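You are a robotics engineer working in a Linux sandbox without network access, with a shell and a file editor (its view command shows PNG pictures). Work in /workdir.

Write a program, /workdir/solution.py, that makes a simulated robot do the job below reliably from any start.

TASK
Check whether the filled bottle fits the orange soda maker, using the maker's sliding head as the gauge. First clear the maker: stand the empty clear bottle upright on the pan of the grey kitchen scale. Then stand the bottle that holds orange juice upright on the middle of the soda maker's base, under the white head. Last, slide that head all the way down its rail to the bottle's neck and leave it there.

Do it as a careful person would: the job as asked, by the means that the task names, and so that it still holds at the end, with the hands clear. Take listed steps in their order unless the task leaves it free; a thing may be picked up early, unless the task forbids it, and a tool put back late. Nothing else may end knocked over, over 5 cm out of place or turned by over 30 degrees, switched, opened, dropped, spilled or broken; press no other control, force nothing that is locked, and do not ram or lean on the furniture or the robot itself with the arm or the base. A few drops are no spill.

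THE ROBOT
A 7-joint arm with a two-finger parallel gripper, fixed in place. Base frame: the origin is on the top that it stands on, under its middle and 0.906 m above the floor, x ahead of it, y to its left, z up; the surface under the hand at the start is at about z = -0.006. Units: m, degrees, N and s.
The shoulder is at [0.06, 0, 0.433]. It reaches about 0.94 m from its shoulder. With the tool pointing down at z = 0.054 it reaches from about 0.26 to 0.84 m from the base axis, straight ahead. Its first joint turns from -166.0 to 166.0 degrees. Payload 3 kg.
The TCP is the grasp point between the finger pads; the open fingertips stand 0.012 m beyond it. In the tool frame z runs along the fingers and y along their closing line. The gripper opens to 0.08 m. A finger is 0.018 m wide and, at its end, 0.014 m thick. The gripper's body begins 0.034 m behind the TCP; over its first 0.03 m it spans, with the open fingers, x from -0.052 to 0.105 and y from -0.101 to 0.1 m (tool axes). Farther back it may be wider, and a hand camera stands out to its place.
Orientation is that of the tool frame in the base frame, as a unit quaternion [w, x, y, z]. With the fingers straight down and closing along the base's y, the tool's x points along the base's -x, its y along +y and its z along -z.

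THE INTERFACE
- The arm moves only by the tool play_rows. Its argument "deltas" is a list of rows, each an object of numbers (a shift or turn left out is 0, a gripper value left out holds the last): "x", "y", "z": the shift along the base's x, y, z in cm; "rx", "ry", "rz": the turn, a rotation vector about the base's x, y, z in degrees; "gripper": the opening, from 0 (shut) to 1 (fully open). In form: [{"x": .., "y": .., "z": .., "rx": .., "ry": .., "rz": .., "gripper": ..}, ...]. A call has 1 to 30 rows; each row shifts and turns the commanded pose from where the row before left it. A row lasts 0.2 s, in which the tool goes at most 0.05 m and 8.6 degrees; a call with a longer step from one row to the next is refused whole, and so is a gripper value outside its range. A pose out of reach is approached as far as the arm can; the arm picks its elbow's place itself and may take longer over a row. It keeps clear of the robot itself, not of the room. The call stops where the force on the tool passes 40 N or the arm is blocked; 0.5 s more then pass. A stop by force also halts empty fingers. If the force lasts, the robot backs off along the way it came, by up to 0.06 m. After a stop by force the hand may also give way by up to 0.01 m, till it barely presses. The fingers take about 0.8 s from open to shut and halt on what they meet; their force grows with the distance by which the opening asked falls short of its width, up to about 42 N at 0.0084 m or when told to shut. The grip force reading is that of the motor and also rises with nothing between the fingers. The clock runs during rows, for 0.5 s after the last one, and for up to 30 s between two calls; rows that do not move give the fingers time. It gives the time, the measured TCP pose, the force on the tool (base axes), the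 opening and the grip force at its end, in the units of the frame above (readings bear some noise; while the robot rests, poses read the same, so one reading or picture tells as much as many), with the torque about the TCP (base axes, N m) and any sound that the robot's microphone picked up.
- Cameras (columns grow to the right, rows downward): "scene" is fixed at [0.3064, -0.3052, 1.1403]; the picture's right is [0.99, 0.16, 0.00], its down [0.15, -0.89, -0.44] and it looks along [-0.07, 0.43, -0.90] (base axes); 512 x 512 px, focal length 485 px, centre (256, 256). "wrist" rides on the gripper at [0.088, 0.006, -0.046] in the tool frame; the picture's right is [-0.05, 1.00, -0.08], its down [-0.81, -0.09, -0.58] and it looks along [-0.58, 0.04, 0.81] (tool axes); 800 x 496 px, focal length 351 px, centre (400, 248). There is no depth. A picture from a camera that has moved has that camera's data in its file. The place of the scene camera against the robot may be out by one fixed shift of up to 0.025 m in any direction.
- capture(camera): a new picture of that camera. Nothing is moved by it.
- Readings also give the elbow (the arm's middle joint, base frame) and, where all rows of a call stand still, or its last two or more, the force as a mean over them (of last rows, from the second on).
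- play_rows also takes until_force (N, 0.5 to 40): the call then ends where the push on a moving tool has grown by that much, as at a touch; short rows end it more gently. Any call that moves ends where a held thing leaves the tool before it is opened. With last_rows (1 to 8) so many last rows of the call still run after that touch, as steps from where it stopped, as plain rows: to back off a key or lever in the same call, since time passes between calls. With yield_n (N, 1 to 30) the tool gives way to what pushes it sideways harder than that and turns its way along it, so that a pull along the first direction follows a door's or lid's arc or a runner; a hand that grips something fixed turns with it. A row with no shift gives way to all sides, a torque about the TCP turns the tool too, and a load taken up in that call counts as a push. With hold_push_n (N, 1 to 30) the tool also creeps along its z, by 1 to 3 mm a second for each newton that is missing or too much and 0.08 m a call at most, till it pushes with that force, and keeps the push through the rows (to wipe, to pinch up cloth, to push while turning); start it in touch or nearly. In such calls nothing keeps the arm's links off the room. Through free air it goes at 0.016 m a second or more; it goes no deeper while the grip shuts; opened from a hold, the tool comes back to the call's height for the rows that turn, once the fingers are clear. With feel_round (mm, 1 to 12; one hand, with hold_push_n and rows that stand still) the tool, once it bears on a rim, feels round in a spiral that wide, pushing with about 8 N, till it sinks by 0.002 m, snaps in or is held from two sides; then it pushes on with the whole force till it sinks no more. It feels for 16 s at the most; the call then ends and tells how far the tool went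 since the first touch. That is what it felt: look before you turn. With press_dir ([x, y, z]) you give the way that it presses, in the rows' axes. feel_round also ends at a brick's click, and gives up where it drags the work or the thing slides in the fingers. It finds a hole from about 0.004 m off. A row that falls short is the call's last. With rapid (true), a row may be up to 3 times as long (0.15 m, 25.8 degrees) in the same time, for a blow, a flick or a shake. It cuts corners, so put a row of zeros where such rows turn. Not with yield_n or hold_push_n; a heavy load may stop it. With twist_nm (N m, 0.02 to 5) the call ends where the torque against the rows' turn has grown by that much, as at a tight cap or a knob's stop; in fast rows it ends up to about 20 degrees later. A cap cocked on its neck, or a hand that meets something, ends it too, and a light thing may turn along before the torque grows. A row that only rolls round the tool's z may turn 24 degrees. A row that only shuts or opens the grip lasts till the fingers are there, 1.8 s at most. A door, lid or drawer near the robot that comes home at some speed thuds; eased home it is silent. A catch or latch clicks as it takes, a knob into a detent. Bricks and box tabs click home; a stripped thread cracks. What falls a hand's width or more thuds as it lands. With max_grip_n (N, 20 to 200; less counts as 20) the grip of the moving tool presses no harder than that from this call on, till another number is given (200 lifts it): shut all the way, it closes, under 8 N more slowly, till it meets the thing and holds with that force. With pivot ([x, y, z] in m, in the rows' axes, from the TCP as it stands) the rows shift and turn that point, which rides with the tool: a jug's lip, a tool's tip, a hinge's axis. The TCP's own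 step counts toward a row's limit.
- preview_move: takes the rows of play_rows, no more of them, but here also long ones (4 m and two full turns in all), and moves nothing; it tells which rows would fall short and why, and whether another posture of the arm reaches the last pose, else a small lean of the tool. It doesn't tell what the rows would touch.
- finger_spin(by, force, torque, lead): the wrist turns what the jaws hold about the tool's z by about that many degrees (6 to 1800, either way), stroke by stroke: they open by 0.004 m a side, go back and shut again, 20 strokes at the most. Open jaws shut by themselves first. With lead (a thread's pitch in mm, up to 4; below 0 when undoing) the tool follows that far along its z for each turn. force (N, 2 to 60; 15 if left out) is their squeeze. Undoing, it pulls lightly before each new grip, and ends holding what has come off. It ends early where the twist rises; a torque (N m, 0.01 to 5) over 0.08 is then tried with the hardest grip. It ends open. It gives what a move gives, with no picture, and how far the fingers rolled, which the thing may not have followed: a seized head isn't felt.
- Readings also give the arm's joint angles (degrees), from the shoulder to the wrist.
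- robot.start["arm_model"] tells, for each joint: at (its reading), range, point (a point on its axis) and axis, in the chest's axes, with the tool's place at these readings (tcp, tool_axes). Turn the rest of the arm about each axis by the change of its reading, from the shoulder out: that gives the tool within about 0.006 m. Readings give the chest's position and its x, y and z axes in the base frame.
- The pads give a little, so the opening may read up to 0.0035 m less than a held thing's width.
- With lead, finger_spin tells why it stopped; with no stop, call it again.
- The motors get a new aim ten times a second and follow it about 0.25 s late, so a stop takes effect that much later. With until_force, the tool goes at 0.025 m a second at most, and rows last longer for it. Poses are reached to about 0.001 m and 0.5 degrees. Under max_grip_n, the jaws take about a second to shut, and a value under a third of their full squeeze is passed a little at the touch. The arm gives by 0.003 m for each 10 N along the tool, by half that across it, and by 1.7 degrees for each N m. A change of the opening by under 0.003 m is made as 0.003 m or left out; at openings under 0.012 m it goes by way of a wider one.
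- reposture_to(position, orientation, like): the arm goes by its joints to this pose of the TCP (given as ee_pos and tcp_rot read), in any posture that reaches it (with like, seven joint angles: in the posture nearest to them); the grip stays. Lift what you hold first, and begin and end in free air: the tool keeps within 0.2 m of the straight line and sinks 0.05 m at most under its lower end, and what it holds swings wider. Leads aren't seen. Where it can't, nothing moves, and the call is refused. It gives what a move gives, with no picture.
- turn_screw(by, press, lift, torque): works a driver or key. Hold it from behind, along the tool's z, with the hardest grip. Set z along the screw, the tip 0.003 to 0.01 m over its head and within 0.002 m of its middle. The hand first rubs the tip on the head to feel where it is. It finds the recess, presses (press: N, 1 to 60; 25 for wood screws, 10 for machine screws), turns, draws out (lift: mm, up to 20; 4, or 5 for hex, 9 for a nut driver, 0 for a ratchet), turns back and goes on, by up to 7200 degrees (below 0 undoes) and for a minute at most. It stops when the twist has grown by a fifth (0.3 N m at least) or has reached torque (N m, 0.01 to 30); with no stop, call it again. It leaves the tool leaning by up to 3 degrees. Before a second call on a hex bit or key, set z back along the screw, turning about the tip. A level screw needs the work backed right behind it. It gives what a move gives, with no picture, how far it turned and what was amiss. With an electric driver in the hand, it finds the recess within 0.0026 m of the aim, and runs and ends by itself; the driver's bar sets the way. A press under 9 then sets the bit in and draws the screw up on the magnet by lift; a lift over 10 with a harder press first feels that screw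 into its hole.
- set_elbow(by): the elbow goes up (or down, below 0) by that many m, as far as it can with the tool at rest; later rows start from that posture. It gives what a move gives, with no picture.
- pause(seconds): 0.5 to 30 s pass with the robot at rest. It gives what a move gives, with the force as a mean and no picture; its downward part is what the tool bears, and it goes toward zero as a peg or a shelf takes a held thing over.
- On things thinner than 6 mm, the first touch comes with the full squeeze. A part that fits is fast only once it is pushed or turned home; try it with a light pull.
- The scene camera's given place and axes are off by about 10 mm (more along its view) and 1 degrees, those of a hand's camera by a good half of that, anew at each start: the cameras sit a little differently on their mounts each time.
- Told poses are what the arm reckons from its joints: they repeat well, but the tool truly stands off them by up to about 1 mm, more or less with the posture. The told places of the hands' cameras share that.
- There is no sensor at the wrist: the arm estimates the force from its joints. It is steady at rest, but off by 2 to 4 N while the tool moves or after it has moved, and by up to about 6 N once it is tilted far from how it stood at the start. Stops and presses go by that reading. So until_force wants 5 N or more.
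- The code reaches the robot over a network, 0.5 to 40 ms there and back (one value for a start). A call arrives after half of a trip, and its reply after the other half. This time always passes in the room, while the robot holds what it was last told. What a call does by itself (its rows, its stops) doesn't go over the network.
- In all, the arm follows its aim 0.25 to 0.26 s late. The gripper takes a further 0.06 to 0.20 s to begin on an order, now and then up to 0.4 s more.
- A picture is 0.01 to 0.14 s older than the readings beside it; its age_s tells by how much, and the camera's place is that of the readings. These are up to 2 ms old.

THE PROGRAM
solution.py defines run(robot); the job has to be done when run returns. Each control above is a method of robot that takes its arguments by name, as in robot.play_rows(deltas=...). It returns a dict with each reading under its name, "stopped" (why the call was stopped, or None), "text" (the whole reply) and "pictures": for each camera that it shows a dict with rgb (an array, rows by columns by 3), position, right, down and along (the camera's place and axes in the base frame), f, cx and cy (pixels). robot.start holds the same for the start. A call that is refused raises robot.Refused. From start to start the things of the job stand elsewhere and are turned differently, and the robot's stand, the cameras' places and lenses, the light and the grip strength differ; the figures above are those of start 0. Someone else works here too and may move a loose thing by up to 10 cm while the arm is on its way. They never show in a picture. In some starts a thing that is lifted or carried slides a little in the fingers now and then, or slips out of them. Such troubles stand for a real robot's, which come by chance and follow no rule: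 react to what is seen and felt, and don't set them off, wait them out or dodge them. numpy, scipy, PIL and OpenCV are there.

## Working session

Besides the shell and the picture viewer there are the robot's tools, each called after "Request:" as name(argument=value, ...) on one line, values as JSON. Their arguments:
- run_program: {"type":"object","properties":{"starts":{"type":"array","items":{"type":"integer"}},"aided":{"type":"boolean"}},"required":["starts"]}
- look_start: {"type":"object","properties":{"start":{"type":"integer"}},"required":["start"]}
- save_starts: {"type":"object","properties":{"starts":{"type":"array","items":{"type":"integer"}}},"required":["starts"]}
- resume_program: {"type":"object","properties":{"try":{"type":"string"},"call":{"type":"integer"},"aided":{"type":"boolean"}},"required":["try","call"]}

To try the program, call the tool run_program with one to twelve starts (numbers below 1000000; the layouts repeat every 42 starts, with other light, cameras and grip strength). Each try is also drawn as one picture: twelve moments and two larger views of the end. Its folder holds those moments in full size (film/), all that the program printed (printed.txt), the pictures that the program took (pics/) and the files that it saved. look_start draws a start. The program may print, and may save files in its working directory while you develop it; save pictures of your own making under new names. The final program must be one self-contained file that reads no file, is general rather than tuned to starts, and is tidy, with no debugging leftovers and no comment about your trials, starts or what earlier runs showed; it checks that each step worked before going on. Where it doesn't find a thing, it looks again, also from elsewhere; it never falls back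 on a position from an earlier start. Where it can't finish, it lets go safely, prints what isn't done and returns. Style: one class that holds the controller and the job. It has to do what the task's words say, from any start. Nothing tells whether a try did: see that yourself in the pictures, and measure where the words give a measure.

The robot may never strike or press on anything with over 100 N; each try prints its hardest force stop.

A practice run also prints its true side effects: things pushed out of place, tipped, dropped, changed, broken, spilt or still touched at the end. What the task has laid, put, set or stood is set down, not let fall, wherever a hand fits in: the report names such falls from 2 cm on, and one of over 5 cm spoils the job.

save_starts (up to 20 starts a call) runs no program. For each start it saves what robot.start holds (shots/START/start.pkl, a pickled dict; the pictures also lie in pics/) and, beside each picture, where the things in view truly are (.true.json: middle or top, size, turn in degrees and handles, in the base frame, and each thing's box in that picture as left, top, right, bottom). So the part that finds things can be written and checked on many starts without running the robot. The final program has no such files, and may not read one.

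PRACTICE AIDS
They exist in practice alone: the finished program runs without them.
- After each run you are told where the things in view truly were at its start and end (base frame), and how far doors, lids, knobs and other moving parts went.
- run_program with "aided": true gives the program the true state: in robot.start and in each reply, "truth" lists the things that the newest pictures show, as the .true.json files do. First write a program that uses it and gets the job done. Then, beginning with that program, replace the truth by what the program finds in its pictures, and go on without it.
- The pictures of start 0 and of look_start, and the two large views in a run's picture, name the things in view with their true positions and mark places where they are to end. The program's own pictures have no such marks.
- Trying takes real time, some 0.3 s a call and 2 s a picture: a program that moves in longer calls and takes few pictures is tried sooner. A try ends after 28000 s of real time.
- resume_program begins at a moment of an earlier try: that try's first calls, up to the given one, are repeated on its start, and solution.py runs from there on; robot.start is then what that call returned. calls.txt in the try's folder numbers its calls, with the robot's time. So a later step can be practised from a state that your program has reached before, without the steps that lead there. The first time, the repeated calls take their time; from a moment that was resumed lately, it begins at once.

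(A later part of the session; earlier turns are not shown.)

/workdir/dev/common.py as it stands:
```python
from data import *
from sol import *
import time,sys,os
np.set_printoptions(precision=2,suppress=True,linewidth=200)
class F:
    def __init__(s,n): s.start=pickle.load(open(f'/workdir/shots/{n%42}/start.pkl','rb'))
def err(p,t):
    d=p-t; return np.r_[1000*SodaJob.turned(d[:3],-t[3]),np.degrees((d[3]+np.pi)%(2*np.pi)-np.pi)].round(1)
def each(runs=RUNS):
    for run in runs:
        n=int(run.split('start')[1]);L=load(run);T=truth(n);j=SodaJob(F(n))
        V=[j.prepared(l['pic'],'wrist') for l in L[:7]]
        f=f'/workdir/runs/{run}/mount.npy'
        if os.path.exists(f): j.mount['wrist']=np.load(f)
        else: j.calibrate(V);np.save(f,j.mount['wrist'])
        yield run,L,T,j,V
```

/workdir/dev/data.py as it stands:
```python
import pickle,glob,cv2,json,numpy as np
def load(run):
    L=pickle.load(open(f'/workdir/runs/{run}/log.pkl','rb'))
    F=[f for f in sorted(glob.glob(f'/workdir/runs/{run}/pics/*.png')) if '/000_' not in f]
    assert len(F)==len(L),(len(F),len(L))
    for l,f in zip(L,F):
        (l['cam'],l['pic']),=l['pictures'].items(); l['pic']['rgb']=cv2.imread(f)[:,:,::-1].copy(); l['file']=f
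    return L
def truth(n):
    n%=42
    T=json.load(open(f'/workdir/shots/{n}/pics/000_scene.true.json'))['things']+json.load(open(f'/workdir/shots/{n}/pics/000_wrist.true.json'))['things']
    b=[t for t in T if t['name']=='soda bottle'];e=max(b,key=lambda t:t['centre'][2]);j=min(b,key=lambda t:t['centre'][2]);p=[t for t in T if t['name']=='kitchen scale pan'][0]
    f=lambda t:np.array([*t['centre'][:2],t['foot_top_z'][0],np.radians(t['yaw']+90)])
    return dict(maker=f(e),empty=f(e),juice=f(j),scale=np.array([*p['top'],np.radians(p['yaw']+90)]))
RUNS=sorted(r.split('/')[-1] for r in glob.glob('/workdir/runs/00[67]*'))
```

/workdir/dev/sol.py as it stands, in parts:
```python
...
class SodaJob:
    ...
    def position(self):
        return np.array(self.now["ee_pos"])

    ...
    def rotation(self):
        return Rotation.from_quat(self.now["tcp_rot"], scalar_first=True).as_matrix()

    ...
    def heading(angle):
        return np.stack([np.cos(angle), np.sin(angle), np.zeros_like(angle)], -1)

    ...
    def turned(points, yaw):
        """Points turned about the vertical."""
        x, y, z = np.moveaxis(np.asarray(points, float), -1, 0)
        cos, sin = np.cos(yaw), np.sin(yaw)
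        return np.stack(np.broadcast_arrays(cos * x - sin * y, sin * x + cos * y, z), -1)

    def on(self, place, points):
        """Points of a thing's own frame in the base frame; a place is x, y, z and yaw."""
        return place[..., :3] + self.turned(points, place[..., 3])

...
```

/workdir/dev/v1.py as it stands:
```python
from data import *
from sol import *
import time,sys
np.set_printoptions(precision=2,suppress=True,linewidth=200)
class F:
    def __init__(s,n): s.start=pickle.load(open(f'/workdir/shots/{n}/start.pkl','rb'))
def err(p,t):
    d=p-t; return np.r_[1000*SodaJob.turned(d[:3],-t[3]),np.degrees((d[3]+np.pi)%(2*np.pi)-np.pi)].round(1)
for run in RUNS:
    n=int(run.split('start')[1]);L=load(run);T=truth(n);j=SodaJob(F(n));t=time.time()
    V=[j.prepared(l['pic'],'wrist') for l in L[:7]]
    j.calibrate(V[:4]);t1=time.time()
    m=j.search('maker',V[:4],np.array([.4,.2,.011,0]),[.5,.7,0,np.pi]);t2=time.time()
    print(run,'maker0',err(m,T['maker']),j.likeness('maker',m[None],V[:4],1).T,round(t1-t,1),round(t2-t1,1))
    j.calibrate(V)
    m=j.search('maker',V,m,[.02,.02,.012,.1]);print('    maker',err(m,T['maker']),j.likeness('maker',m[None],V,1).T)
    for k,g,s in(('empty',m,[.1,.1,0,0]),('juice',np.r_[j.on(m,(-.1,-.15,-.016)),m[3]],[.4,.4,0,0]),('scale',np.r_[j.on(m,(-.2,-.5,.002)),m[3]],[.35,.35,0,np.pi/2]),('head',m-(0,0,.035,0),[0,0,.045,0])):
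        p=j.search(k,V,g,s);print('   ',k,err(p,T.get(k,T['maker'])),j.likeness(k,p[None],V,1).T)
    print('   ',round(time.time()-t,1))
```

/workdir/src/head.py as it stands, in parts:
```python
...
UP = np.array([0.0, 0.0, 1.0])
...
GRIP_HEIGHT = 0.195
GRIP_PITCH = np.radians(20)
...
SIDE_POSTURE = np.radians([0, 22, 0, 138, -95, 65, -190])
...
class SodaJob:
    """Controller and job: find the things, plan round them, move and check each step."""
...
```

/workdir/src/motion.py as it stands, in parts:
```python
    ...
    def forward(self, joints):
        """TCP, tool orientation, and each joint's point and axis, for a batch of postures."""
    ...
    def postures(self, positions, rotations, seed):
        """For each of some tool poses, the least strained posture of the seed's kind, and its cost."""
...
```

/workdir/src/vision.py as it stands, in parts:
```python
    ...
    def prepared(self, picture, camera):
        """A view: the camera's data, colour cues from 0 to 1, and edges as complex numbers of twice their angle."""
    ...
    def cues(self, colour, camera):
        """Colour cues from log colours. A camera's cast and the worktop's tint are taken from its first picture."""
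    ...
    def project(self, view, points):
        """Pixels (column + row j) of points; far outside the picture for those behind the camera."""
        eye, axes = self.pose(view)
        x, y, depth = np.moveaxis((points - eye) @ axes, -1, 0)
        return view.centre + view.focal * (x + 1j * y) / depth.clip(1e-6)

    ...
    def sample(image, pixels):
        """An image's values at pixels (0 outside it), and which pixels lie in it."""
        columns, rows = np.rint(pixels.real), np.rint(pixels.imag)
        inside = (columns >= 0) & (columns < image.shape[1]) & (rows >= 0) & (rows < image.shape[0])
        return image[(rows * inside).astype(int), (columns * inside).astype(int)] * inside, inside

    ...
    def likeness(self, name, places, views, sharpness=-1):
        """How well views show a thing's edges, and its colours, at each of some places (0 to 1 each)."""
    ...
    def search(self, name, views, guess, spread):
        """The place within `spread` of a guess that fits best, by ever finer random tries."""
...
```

View /workdir/dev/m.png

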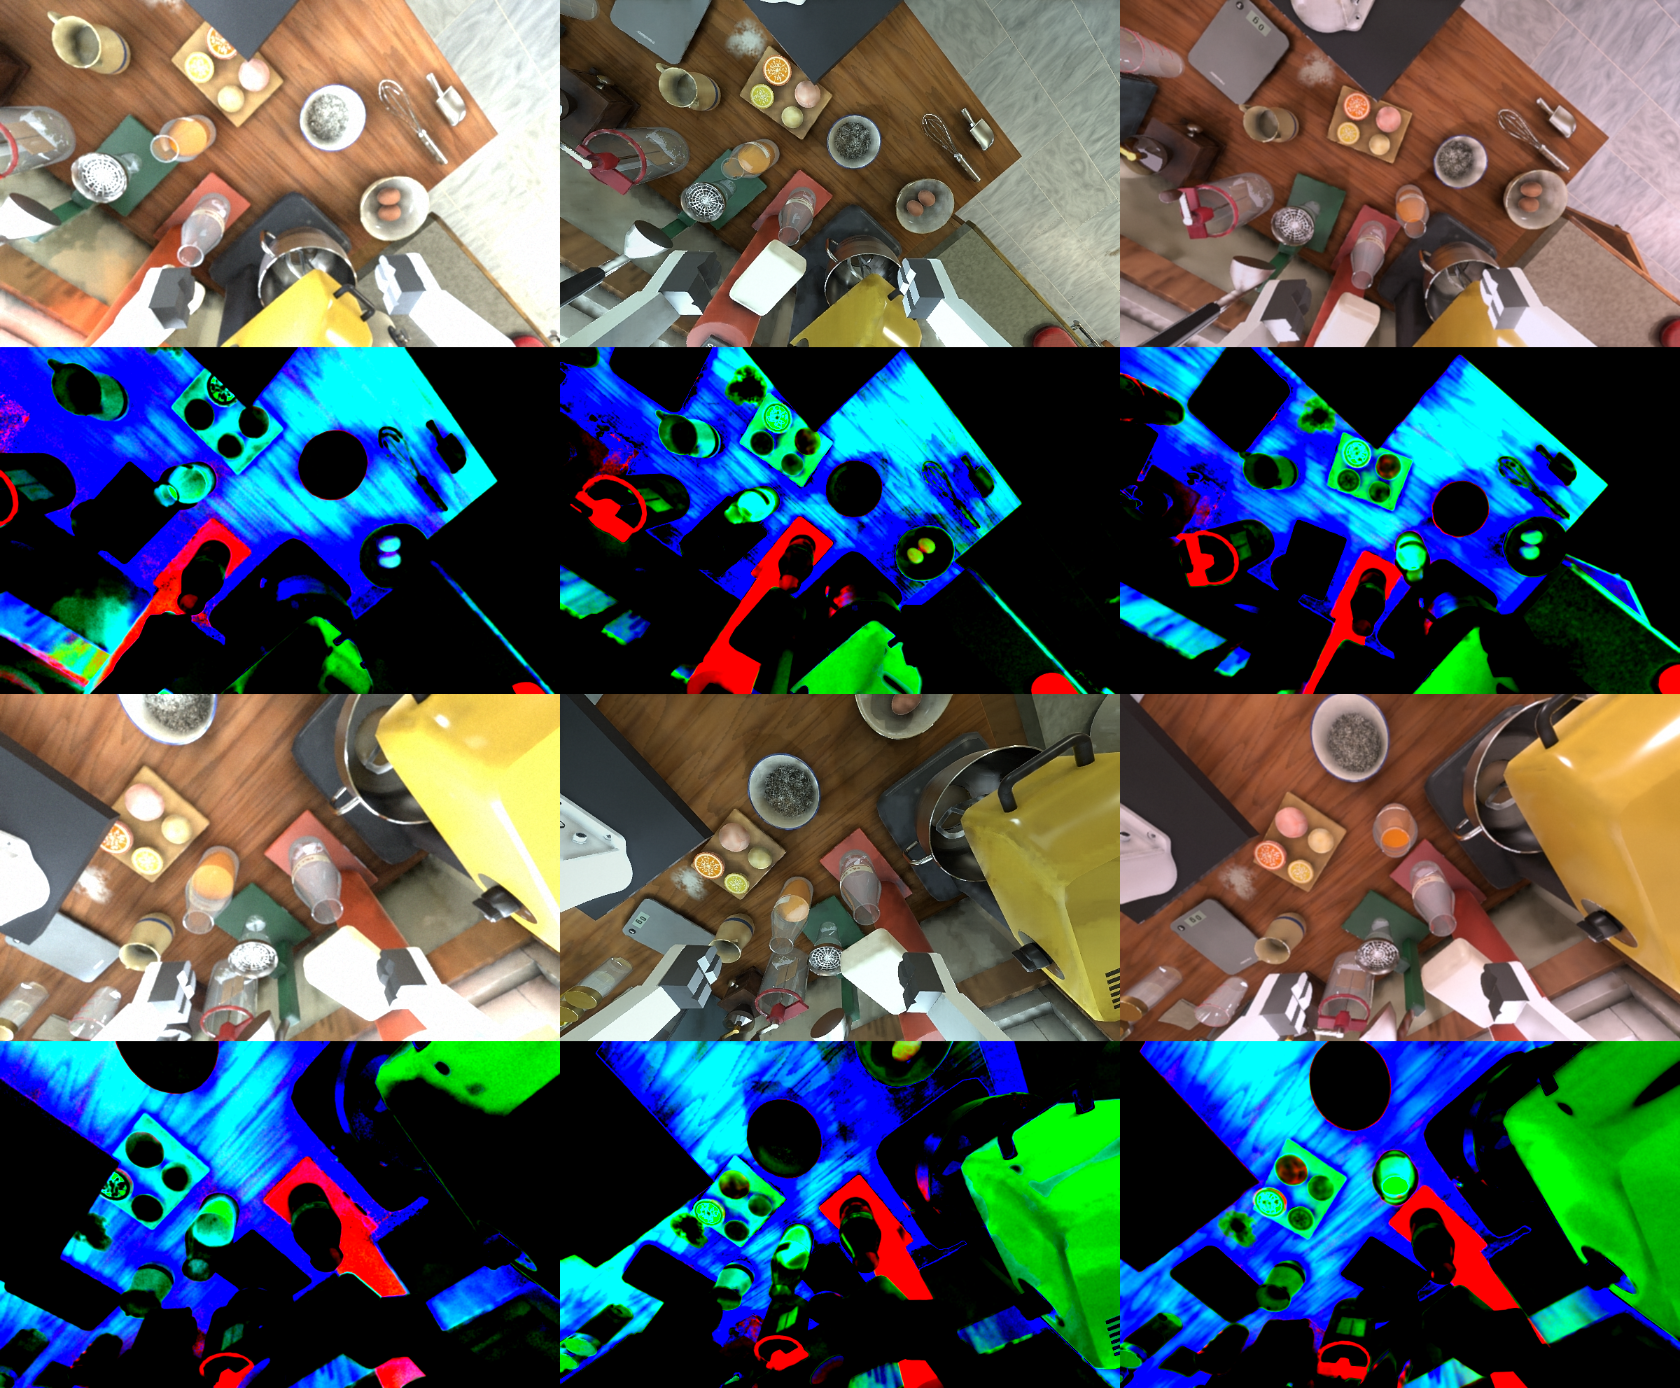

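```bash
cd /workdir/dev && cat > v6.py <<'E'
from common import *
out={}
for run,L,T,j,V in each():
    for l in L[7:]:
        if l['cam']!='wrist': continue
        w=l['tag'].split();v=j.prepared(l['pic'],'wrist');j.now=l['now']
        if w[0] in('pre','at','left') or l['tag']=='head up':
            B=[t for t in l['truth'] if t['name']=='soda bottle']
            if not B: continue
            t=min(B,key=lambda t:np.linalg.norm(np.array(t['centre'][:2])-(j.position+.05*j.rotation[:,2])[:2]));t=np.array([*t['centre'][:2],t['foot_top_z'][0],0])
            p=j.search('empty',[v],t,[.012,.012,0,0]);q=j.search('empty',[v],t,[.1,.1,0,0])
            f=max(j.likeness('empty',j.search('empty',[v],t+np.r_[.05*j.heading(a),0],[.012,.012,0,0])[None],[v],1)[0,0] for a in np.arange(0,6.2,1.05))
            az=np.arctan2(j.rotation[1,2],j.rotation[0,2])
            out.setdefault(w[0],[]).append(f"{run[9:]}{w[1][0]} {1000*j.turned((p-t)[:3],-az)[:2].round(4)} {j.likeness('empty',p[None],[v],1)[0,0]:.2f}/{f:.2f} wide {1000*np.linalg.norm(q-t):.0f}")
        if w[0]=='head':
            m=T['maker'];p=j.search('head',[v],m-(0,0,.035,0),[0,0,.045,0])
            out.setdefault(l['tag'],[]).append(f"{1000*(p-m)[2]:.1f} {j.likeness('head',p[None],[v],1).T[0]} j{j.likeness('juice',m[None],[v],1).T[0]}")
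for k,o in out.items(): print(k,' | '.join(o))
E
python v6.py
```

```text
pre 3e [0.2 0.4] 0.50/0.25 wide 0 | 3j [0.  0.1] 0.45/0.33 wide 0 | 4j [-8.2  3.8] 0.29/0.23 wide 4 | 4e [-6.6  0. ] 0.48/0.28 wide 7 | 4j [ 1.3 -0.4] 0.32/0.26 wide 104 | 1e [-4.7  1.4] 0.34/0.27 wide 5 | 1j [ 5.2 -1.6] 0.31/0.23 wide 3 | 11j [1.6 0.2] 0.48/0.22 wide 2 | 11e [1.8 1.3] 0.38/0.21 wide 2 | 15e [-0.2 -0.4] 0.48/0.28 wide 0 | 15j [-3.5 -1. ] 0.22/0.21 wide 104 | 15j [-4.1 -1.1] 0.19/0.20 wide 115 | 15j [-2.2 -1.6] 0.22/0.23 wide 104 | 2e [-4.8  0.7] 0.47/0.28 wide 5 | 2j [0.7 0.3] 0.41/0.26 wide 1 | 20j [ 2.2 -2.8] 0.54/0.29 wide 4 | 25e [1.2 1.8] 0.44/0.28 wide 2 | 25j [0.2 1.4] 0.45/0.26 wide 1 | 29j [-1.  -0.7] 0.52/0.29 wide 1 | 29e [0.3 0. ] 0.51/0.29 wide 0 | 29j [ 8.9 -2.8] 0.35/0.23 wide 9 | 8e [-3.3  2. ] 0.15/0.17 wide 97 | 8j [5.4 0.2] 0.33/0.20 wide 9
at 3e [1.3 0.8] 0.37/0.20 wide 2 | 3j [2.3 0.8] 0.43/0.25 wide 2 | 4j [1.5 0.7] 0.35/0.30 wide 95 | 4e [-5.3  5.3] 0.39/0.34 wide 51 | 4j [1.3 1.3] 0.35/0.22 wide 9 | 1e [ 2.6 -2.3] 0.27/0.22 wide 88 | 1j [-0.3  1.6] 0.34/0.19 wide 93 | 11j [4.1 1.3] 0.24/0.31 wide 112 | 11e [3.4 4. ] 0.39/0.27 wide 5 | 15e [-1.1  1.9] 0.26/0.31 wide 65 | 15j [-12.5   0.4] 0.23/0.35 wide 56 | 15j [  3.4 -11.8] 0.18/0.31 wide 98 | 15j [-10.1  -3.3] 0.19/0.34 wide 56 | 2e [1.2 1.8] 0.33/0.39 wide 49 | 2j [-0.5  0.5] 0.32/0.28 wide 1 | 20j [ 4.4 -1.8] 0.30/0.29 wide 100 | 25e [1.3 1.2] 0.32/0.22 wide 4 | 25j [-8.7 -6.9] 0.28/0.23 wide 15 | 29j [ 1.6 -0.1] 0.35/0.27 wide 86 | 29e [8.3 4.3] 0.34/0.29 wide 9 | 29j [3.2 0.7] 0.33/0.18 wide 93 | 8e [3.2 1.1] 0.35/0.24 wide 24 | 8j [3.1 2.6] 0.55/0.25 wide 4
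left 3e [-0.4  0.1] 0.60/0.24 wide 0 | 3j [ 0.6 -0.4] 0.52/0.27 wide 1 | 4j [-4.2  0.8] 0.44/0.26 wide 4 | 4e [-5.   0.6] 0.44/0.27 wide 4 | 4j [-5.9 -0.7] 0.43/0.30 wide 6 | 1e [-3.6  0.5] 0.37/0.29 wide 4 | 1j [-0.5  1.8] 0.40/0.26 wide 2 | 11j [ 2.8 -0.8] 0.29/0.19 wide 0 | 15e [ 0.5 -0.1] 0.48/0.31 wide 0 | 2e [-4.1  0.5] 0.69/0.25 wide 4 | 2j [-4.3  0.8] 0.45/0.25 wide 5 | 20j [ 4.  -2.6] 0.39/0.31 wide 5 | 25e [0.9 1.3] 0.50/0.28 wide 2 | 25j [1.4 0.9] 0.41/0.22 wide 2 | 29j [10. -3.] 0.37/0.19 wide 10 | 29e [-1.  -0.4] 0.50/0.34 wide 1 | 8e [2.9 2. ] 0.54/0.27 wide 2 | 8j [-0.4  0.6] 0.26/0.18 wide 1
head 3u [-0.2 -0.2] 0.74/0.29 wide 0 | 4u [ 3.6 -1.2] 0.75/0.30 wide 4 | 1u [3.3 0.6] 0.67/0.31 wide 3 | 2u [ 2.9 -0.7] 0.70/0.23 wide 3 | 25u [ 2.3 -0.5] 0.64/0.32 wide 2 | 8u [2.1 0.8] 0.75/0.23 wide 2
head up 0.1 [0.4  0.79] j[0.74 0.55] | 2.6 [0.34 0.94] j[0.45 0.7 ] | 3.8 [0.46 1.  ] j[0.58 0.74] | 2.3 [0.37 1.  ] j[0.51 1.  ] | 0.5 [0.51 1.  ] j[0.55 0.6 ] | 0.6 [0.46 0.81] j[0.58 1.  ]
head down -72.8 [0.42 0.56] j[0.56 0.57] | -77.2 [0.31 0.63] j[0.37 0.65] | -69.1 [0.37 0.97] j[0.51 0.75] | -71.4 [0.38 0.92] j[0.47 1.  ] | -72.1 [0.5  0.97] j[0.44 0.64] | -73.4 [0.49 0.75] j[0.42 1.  ]
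```

```bash
cd /workdir && head -12 runs/007_start20/calls.txt | cut -c1-330; tail -5 runs/007_start20/calls.txt | cut -c1-400; grep repost runs/007_start20/trace.txt | cut -c1-200 | head -8; python -c "
import pickle
s=pickle.load(open('shots/0/start.pkl','rb'));print(s['arm_model']);print(s['text'])"
```

```text
1 2.5 s reposture_to
2 4.6 s reposture_to
3 5.8 s reposture_to
4 6.9 s pause
5 6.9 s capture
6 9.1 s reposture_to
7 10.2 s pause
8 10.3 s capture
9 12.7 s reposture_to
10 13.8 s pause
11 13.8 s capture
12 15.8 s reposture_to
48 57.6 s pause
49 57.6 s capture
50 57.7 s capture
51 60.5 s reposture_to
52 62.0 s play_rows
   repost 0 2.5 [0.5097, 0.0123, 0.5378] F [-0.4, 0.8, 0.4] g 0.0799 0.0 [2, -15, 0, 118, -2, 85, 25] 
   repost 0 4.6 [0.2897, -0.3237, 0.5308] F [0.8, 1.4, 0.8] g 0.0799 0.1 [-50, -19, -2, 122, -6, 93, -7] 
   repost 0 5.8 [0.1899, -0.3575, 0.52] F [0.7, 1.0, 1.6] g 0.0799 0.0 [-65, -20, -2, 124, -6, 95, -16] 
   repost 0 9.1 [0.4049, -0.1604, 0.5196] F [1.2, 0.5, 1.0] g 0.0799 0.0 [-27, -19, 0, 124, 4, 95, 12] 
   repost 0 12.7 [0.4173, 0.1303, 0.5199] F [0.1, 0.2, 0.8] g 0.0799 0.0 [22, -19, 0, 124, -4, 95, -12] 
   repost 0 15.8 [0.2207, 0.345, 0.5201] F [0.5, 0.6, 0.5] g 0.0799 0.0 [59, -20, 3, 124, 6, 95, 16] 
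   repost 0 19.0 [0.3547, 0.4211, 0.4736] F [0.3, -0.8, 0.9] g 0.0799 0.0 [56, -8, -1, 122, 0, 64, -10] 
   repost 0 22.8 [0.3108, 0.5225, 0.4047] F [0.6, 0.8, -0.7] g 0.0799 0.0 [59, 4, 7, 119, -9, 51, 47] 
{'at': [75.5, -30.93, 2.05, 135.53, 1.08, 75.39, 76.99], 'range': [[-164.0, 164.0], [-99.0, 99.0], [-164.0, 164.0], [6.0, 174.0], [-164.0, 164.0], [-33.0, 179.0], [-209.0, 119.0]], 'point': [[0.06, 0.0, 0.0], [0.06, 0.0, 0.0], [0.0193, -0.1572, 0.2711], [0.0342, -0.088, 0.3135], [0.121, 0.2946, 0.2964], [0.121, 0.2946, 0.2964], [0.1409, 0.3804, 0.1894]], 'axis': [[0.0, 0.0, 1.0], [-0.9681, 0.2504, 0.0], [-0.1287, -0.4976, 0.8578], [-0.9752, 0.2205, -0.0184], [0.2179, 0.9428, -0.2523], [-0.9743, 0.2252, -0.0002], [0.0002, -0.0001, -1.0]], 'slides': [False, False, False, False, False, False, False], 'tcp': [0.1409, 0.3804, 0.0894], 'tool_axes': [[-1.0, 0.0, -0.0002], [0.0, 1.0, -0.0001], [0.0002, -0.0001, -1.0]]}
time_s: 0.0
ee_pos: [0.1411, 0.3804, 0.5224]
tcp_rot: [0.0, 0.0, 1.0, 0.0]
force: [0.0, 0.0, 0.0]
wrist_torque: [0.0, 0.0, 0.0]
grip_width: 0.0801
gripper_force: 0.0
joint angles: [75.5, -30.9, 2.1, 135.5, 1.1, 75.4, 77.0]
elbow: [0.034, -0.088, 0.746]
chest position: [0.0, 0.0001, 0.433]
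chest axes: [[1.0, 0.0, 0.0], [0.0, 1.0, 0.0], [0.0, 0.0, 1.0]]
```

```bash
cd /workdir && cat > src/exp3.py <<'E'

    def go(self, q):
        tcp, tool = (part[0] for part in self.forward(q[None])[:2]); t = self.now['time_s']
        try:
            self.now = self.robot.reposture_to(position=tcp.tolist(), orientation=Rotation.from_matrix(tool).as_quat(scalar_first=True).tolist(), like=np.degrees(q).tolist())
            print('ok ', np.degrees(q).round(), 'diff', np.degrees(self.joints - q).round(), 'dt', round(self.now['time_s'] - t, 1), (1000 * (self.position - tcp)).round(1))
        except self.robot.Refused as e:
            print('REF', np.degrees(q).round(), e)

    def work(self):
        m = np.array(MAKER)
        self.places = dict(maker=m, empty=m.copy(), juice=np.array([0.3134, 0.4314, m[2] - .016, 0]))
        R = self.tool(m[3] + np.radians(3), GRIP_PITCH); p = m[:3] + GRIP_HEIGHT * UP - 0.09 * R[:, 2]
        g = self.postures(p, R[None], SIDE_POSTURE)[0][0]; s = self.joints
        self.go(g)
        for f in (0.25, 0.5, 0.75, 0.9, 1): self.go(s + f * (g - s))
        self.go(s)
        for d in (-3, -6, -8, -10, -12): self.go(s + np.radians([0, 0, 0, 0, 0, 0, d]))
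        self.go(s)
        for d in (10, 20, 40): self.go(s + np.radians([-d / 2, -d / 4, d, 0, 0, 0, d / 2]))


def run(robot):
    np.set_printoptions(precision=4, suppress=True, linewidth=200)
    SodaJob(robot).work()
E
python -c "
import sys;sys.path.insert(0,'dev')
from data import *
print('MAKER =',truth(20)['maker'].tolist())" >> src/exp3.py
cat src/head.py src/motion.py src/exp3.py > solution.py
```

```text
(no output)
```

Request:
resume_program(try="007_start20", call=51, aided=true)

```text
start 20: the program ran to its end; ended at 71 s after 16 calls; force stops 0; side effects: none; picture: runs/008_start20/film.png
truly, at the start (base frame, m): soda bottle middle [0.454, 0.581, 0.117], turned -90.0 degrees; kitchen scale pan top [0.265, 0.018, 0.016], turned -94.0 degrees; soda bottle middle [0.309, 0.466, 0.101], turned -83.0 degrees; soda maker base top [0.454, 0.581, 0.014], turned -90.0 degrees; soda maker head middle [0.475, 0.581, 0.315], slid to 0.0008 (shut 0.0, open 0.075); citrus press lever middle [0.53, 0.394, 0.31], turned to 59.9 degrees (shut -8.0, open 70.0); soda maker gas button middle [0.579, 0.58, 0.361], slid to -0.0 (shut 0.0, open 0.003)
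truly, at the end (base frame, m): soda bottle middle [0.454, 0.581, 0.117], turned -90.0 degrees; kitchen scale pan top [0.265, 0.018, 0.016], turned -94.0 degrees; soda bottle middle [0.312, 0.432, 0.101], turned -103.0 degrees; soda maker base top [0.454, 0.581, 0.014], turned -90.0 degrees; soda maker head middle [0.475, 0.581, 0.315], slid to 0.0008 (shut 0.0, open 0.075); stand mixer head middle [0.433, 0.826, 0.284], turned to -0.0 degrees (shut 0.0, open 50.0); stand mixer speed dial middle [0.51, 0.755, 0.286], turned to 0.0 degrees (shut 0.0, open 120.0); soda maker gas button middle [0.579, 0.58, 0.361], slid to -0.0 (shut 0.0, open 0.003); stand mixer beater middle [0.352, 0.822, 0.129], turned to 0.0 degrees (shut 0.0, open 180.0)
truly, parts that move: soda maker head slides from 0 (shut) to 75 (open) mm: 0.8 at the start, 0.8 to 0.8 on the way, 0.8 at the end; citrus press lever turns from -8 (shut) to 70 (open) degrees: 59.9 at the start, 59.9 to 59.9 on the way, 59.9 at the end; soda maker gas button slides from 0 (shut) to 3 (open) mm: -0 at the start, -0 to -0 on the way, -0 at the end; kitchen window sash slides from 0 (shut) to 305 (open) mm: -0 at the start, -0 to -0 on the way, -0 at the end; churn crank turns from 0 (shut) to 360 (open) degrees: -0 at the start, -0 to -0 on the way, -0 at the end; pepper mill crank turns from 0 (shut) to 360 (open) degrees: -0 at the start, -0 to -0 on the way, -0 at the end; jar sealer door turns from 0 (shut) to 110 (open) degrees: 0 at the start, 0 to 0 on the way, 0 at the end; stand mixer speed dial turns from 0 (shut) to 120 (open) degrees: 0 at the start, 0 to 0 on the way, 0 at the end
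REF [  83.   35.   -9.  111.  -90.   59. -217.] it found no way there; nothing moved
ok  [  76.   29.    2.  107.  -85.   74. -201.] diff [-1.  0.  1. -0. -0.  1. -0.] dt 0.9 [-0.3  0.1 -0.2]
ok  [  78.   31.   -2.  108.  -87.   69. -207.] diff [-1.  0.  1. -0. -0.  0.  0.] dt 0.8 [-0.6 -0.2 -0.9]
REF [  80.   33.   -5.  109.  -88.   64. -212.] it found no way there; nothing moved
REF [  82.   34.   -8.  110.  -89.   61. -215.] it found no way there; nothing moved
REF [  83.   35.   -9.  111.  -90.   59. -217.] it found no way there; nothing moved
ok  [  73.   27.    6.  105.  -84.   78. -196.] diff [-0.  0.  1. -0.  0.  0.  0.] dt 1.1 [-0.2 -0.1 -0.2]
ok  [  73.   27.    6.  105.  -84.   78. -199.] diff [-0. -0.  1.  0. -0.  0.  0.] dt 0.8 [ 0.4 -0.3  0.3]
ok  [  73.   27.    6.  105.  -84.   78. -202.] diff [-0.  0.  1. -0.  0.  0. -0.] dt 0.8 [ 0.3 -0.   0.4]
ok  [  73.   27.    6.  105.  -84.   78. -204.] diff [-1.  0.  1.  0. -0.  0.  0.] dt 0.7 [ 0.2 -0.  -0. ]
ok  [  73.   27.    6.  105.  -84.   78. -206.] diff [-1.  0.  1. -0. -0.  0.  0.] dt 0.8 [0.2 0.1 0. ]
ok  [  73.   27.    6.  105.  -84.   78. -208.] diff [-1.  0.  1. -0.  0.  0. -0.] dt 0.8 [-0.1  0.2 -0.2]
ok  [  73.   27.    6.  105.  -84.   78. -196.] diff [-1.  0.  1.  0. -0.  0.  0.] dt 1.0 [ 0.1 -0.  -0.1]
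ok  [  68.   25.   16.  105.  -84.   78. -191.] diff [-0.  0.  0.  0. -0.  0.  0.] dt 1.0 [-0.4  0.  -0.3]
ok  [  63.   22.   25.  105.  -84.   78. -186.] diff [ 0.  0. -0. -0.  0.  0.  0.] dt 1.0 [-0.3  0.1  0. ]
ok  [  53.   17.   46.  105.  -84.   78. -176.] diff [ 1. -0. -1.  0.  0. -0. -0.] dt 1.2 [-0.4 -0.1  0.5]
```

```bash
cd /workdir/dev
cat > v7.py <<'E'
from common import *
for run in RUNS:
    L=pickle.load(open(f'/workdir/runs/{run}/log.pkl','rb'));j=SodaJob(F(0));o=[]
    for l in L:
        if 'wrist' in l['pictures'] and l['tag'].split()[0] in('held','over','before','down'):
            j.now=l['now'];B=[t for t in l['truth'] if t['name']=='soda bottle']
            if not B: continue
            t=min(B,key=lambda t:np.linalg.norm(np.array(t['centre'][:2])-j.position[:2]));az=np.arctan2(j.rotation[1,2],j.rotation[0,2])
            o.append(f"{l['tag']} {(1000*j.turned(t['centre']-j.position+(.195-.103)*UP,-az)).round().astype(int)} {t.get('tilt','')}")
    print(run,' | '.join(o))
import collections
D=collections.defaultdict(list)
for n in range(30):
    T={t['name']:t for f in('scene','wrist') for t in json.load(open(f'/workdir/shots/{n}/pics/000_{f}.true.json'))['things']};m=truth(n)['maker']
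    for k,t in T.items():
        c=np.array(t.get('centre',t.get('top')));r=SodaJob.turned(c-m[:3],-m[3]);D[k].append([*r[:2],t.get('foot_top_z',[0,c[2]])[1]-m[2],*(t.get('size') or [0,0])[:2]])
for k,d in D.items():
    d=np.array(d)
    if abs(np.median(d[:,1])+.2)<.7 and abs(np.median(d[:,0]))<.5: print(f'{k:28}',len(d),'x',d[:,0].min().round(2),d[:,0].max().round(2),'y',d[:,1].min().round(2),d[:,1].max().round(2),'top',d[:,2].max().round(3),'size',np.median(d[:,3:],0))
E
python v7.py
```

```text
006_start3 held empty [-1 -1 -1] 1 | over scale [ 0 -1  0] 0 | down empty [-1 -1 -1] 1 | held juice [0 0 0] 1 | before maker [1 0 0] 0 | down juice [0 0 0] 0
006_start4 held juice [-1  0  0] 0 | down juice [-1  0  0] 0 | held empty [0 0 0] 0 | over scale [0 0 0] 0 | down empty [-1  0  0] 0 | held juice [0 0 0] 1 | before maker [0 2 0] 1 | down juice [-2  1  0] 1
007_start1 held empty [0 0 0] 0 | over scale [-8 -1  0] 5 | down empty [-8 -1  0] 5 | held juice [ 0 -1  0] 1 | before maker [ 0 -1  0] 1 | down juice [-1 -1  0] 0
007_start11 held juice [0 1 0] 1 | down juice [1 1 0] 1 | held empty [-2 -1  1] 0
007_start15 held empty [ 0  1 -1] 1 | over scale [-8  1  0] 5 | down empty [-8  1  0] 5 | held juice [  0  -1 -56] 90 | held juice [  0   0 -56] 90 | held juice [ -1   0 -56] 90
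007_start2 held empty [0 2 0] 1 | over scale [0 0 0] 1 | down empty [0 0 0] 0 | held juice [1 0 0] 0 | before maker [2 0 0] 0 | down juice [ 1 -1  0] 0
007_start20 held juice [0 0 0] 0 | down juice [ 0 -1  0] 0
007_start25 held empty [ 0  0 -1] 0 | over scale [1 0 0] 0 | down empty [ 0 -1  0] 0 | held juice [ 0 -2 -1] 0 | before maker [ 1 -1 -1] 1 | down juice [-1 -1 -1] 0
007_start29 held juice [0 0 0] 0 | down juice [0 0 0] 0 | held empty [ 1  0 -1] 0 | over scale [-3  0 -1] 2 | down empty [-4  0 -1] 2 | held juice [-1 -1 -1] 1
007_start8 held empty [1 0 0] 0 | over scale [1 0 1] 1 | down empty [0 0 0] 0 | held juice [0 0 0] 0 | before maker [0 0 0] 0 | down juice [0 0 0] 1
soda bottle                  30 x -0.18 -0.04 y -0.25 0.05 top 0.19 size [0.08 0.08]
kitchen scale pan            30 x -0.32 -0.11 y -0.62 -0.49 top 0.002 size [0.15 0.14]
soda maker base              27 x 0.0 0.0 y 0.0 0.0 top 0.0 size [0.03 0.03]
soda maker head              30 x 0.02 0.02 y -0.0 0.0 top 0.301 size [0. 0.]
soda maker gas button        18 x 0.12 0.13 y -0.0 0.0 top 0.347 size [0. 0.]
stand mixer speed dial       10 x 0.05 0.17 y 0.14 0.16 top 0.272 size [0. 0.]
stand mixer head             13 x -0.03 0.1 y 0.22 0.25 top 0.27 size [0. 0.]
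citrus press lever           26 x 0.02 0.14 y -0.22 -0.17 top 0.296 size [0. 0.]
soda maker                   6 x 0.05 0.06 y -0.0 0.0 top 0.344 size [0.13 0.24]
stand mixer beater           1 x -0.11 -0.11 y 0.21 0.21 top 0.115 size [0. 0.]
mixer bowl                   1 x -0.11 -0.11 y 0.19 0.19 top 0.175 size [0.24 0.2 ]
kitchen window sash          13 x 0.18 0.34 y -0.45 -0.37 top 0.469 size [0. 0.]
churn crank                  12 x -0.03 0.16 y -0.45 -0.37 top 0.189 size [0. 0.]
pepper mill crank            3 x 0.05 0.19 y -0.61 -0.58 top 0.139 size [0. 0.]
kitchen window lock          2 x 0.31 0.33 y -0.39 -0.37 top 0.691 size [0. 0.]
butter churn                 1 x -0.01 -0.01 y -0.4 -0.4 top 0.169 size [0.13 0.12]
```

```bash
cd /workdir/dev && cat > v8.py <<'E'
from common import *
for n in range(30):
    T={t['name']:t for f in('scene','wrist') for t in json.load(open(f'/workdir/shots/{n}/pics/000_{f}.true.json'))['things']}
    if 'mixer bowl' in T: print(n,T['mixer bowl'],truth(n)['maker'])
rows=[]
for run,L,T,j,V in each():
    X,Y=np.meshgrid(np.arange(-.42,.1,.004),np.arange(-.5,.2,.004));P=j.on(T['maker'],np.stack([X,Y,X*0-.016],-1));S=[];C=[];I=[]
    for v in V:
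        p=j.project(v,P);w,i=j.sample(v.cues['wood']*(abs(v.edges[1])<.6),p);S.append(w);I.append(i)
        C.append(np.where(i[...,None],np.dstack([j.sample(v.rgb[...,c],p)[0] for c in(2,1,0)]),np.nan))
    free=np.sum(S,0)>np.minimum(1.6,.5*np.sum(I,0))
    free|=np.linalg.norm(P[...,:2]-T['juice'][:2],axis=2)<.048
    d=cv2.distanceTransform(free.astype('u1'),2,5)*.004
    im=np.nan_to_num(np.nanmedian(C,0)).astype('u1');b=im.copy();b[~free]=(255,0,0);b[d>.05]=(0,255,0)
    rows.append(cv2.resize(np.vstack([im[::-1],b[::-1]]),None,fx=2.5,fy=2.5))
cv2.imwrite('m.png',np.vstack([np.hstack(rows[:5]),np.hstack(rows[5:])]))
E
python -W ignore v8.py
```

```text
1 {'name': 'mixer bowl', 'centre': [0.443, 0.555, 0.114], 'size': [0.237, 0.2, 0.15], 'yaw': -94.0, 'tilt': 0, 'foot_top_z': [0.039, 0.189], 'handles': [[0.436, 0.443, 0.139]], 'box': [470, 59, 696, 227]} [ 0.51  0.34  0.01 -0.21]
```

View /workdir/dev/m.png

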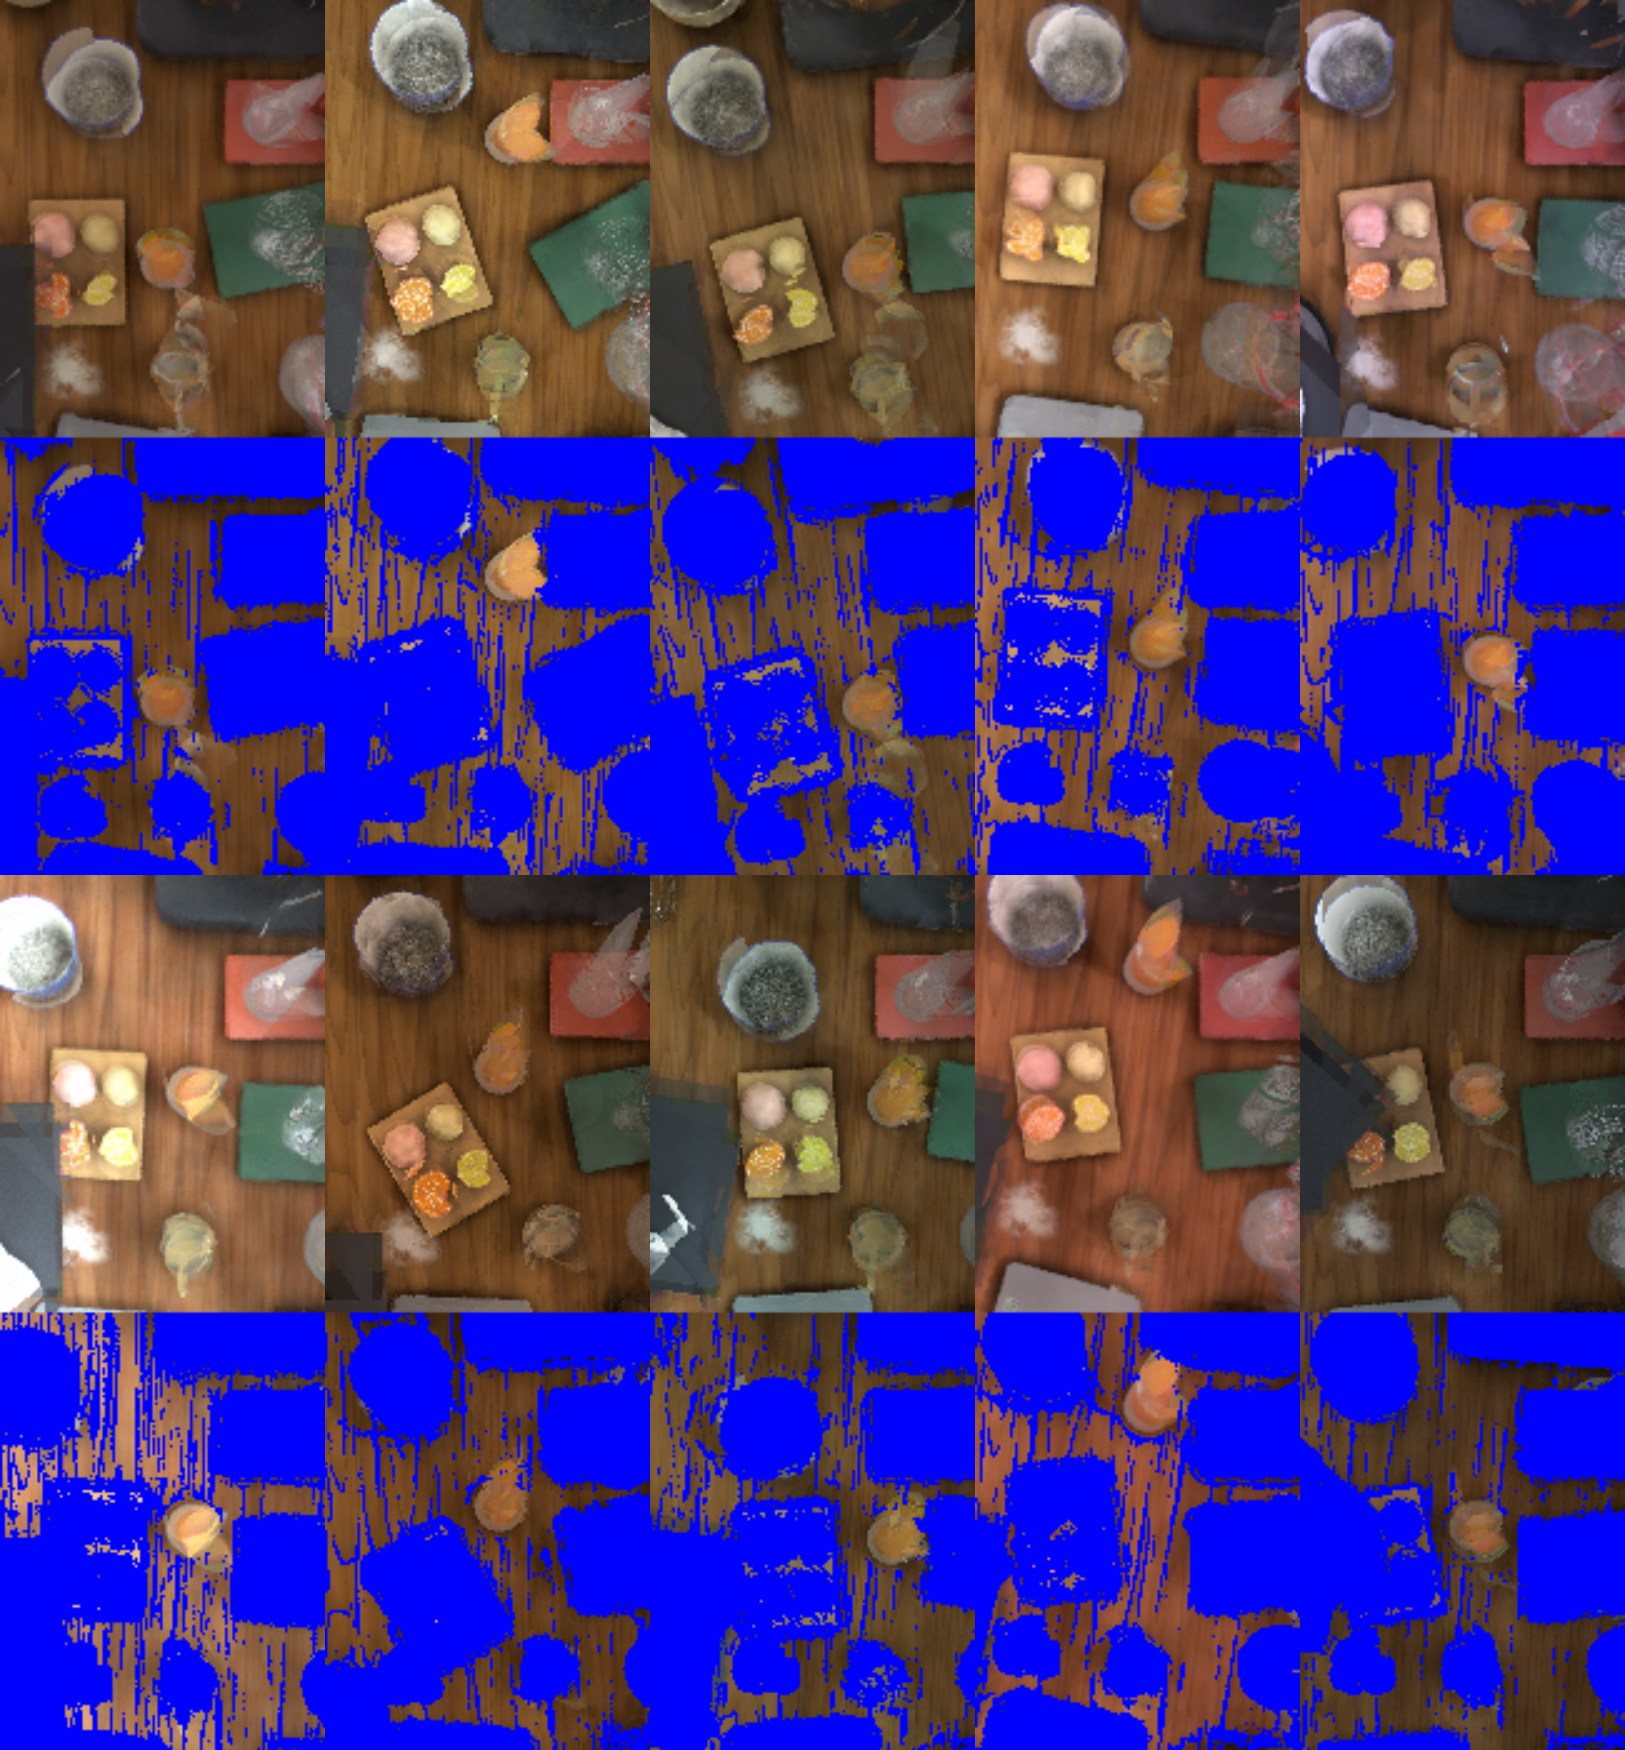

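```bash
cd /workdir/dev && cat > v8.py <<'E'
from common import *
rows=[]
for run,L,T,j,V in each():
    X,Y=np.meshgrid(np.arange(-.42,.1,.004),np.arange(-.5,.2,.004));P=j.on(T['maker'],np.stack([X,Y,X*0-.016],-1));S=[];C=[];I=[]
    for v in V:
        col=np.log(cv2.GaussianBlur(v.rgb.astype('f'),(0,0),1.5)+4);ch=-np.diff(col)-j.tints['wrist'][0];w0=j.tints['wrist'][1]-j.tints['wrist'][0]
        z=(ch[...,0]+1j*ch[...,1])/complex(*w0)
        wood=((.3-abs(np.angle(z)))/.15).clip(0,1)*((abs(z)-.5)/.25).clip(0,1)
        p=j.project(v,P);w,i=j.sample(wood,p);S.append(w);I.append(i)
        C.append(np.where(i[...,None],np.dstack([j.sample(c,p)[0] for c in(128+300*np.angle(z),128+300*np.angle(z),128*abs(z))]),np.nan))
    f=cv2.GaussianBlur(np.sum(S,0)/np.clip(.6*np.sum(I,0),1,None),(0,0),1);free=f>.6
    free|=np.linalg.norm(P[...,:2]-T['juice'][:2],axis=2)<.048
    d=cv2.distanceTransform(free.astype('u1'),2,5)*.004
    im=np.nan_to_num(np.nanmedian(C,0)).clip(0,255).astype('u1');b=np.dstack([(f*150).clip(0,255)]*3).astype('u1');b[~free]=(255,0,0);b[d>.05]=(0,255,0)
    rows.append(cv2.resize(np.vstack([im[::-1],b[::-1]]),None,fx=2,fy=2))
cv2.imwrite('m.png',np.vstack([np.hstack(rows[:5]),np.hstack(rows[5:])]))
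E
python -W ignore v8.py
```

```text
(no output)
```

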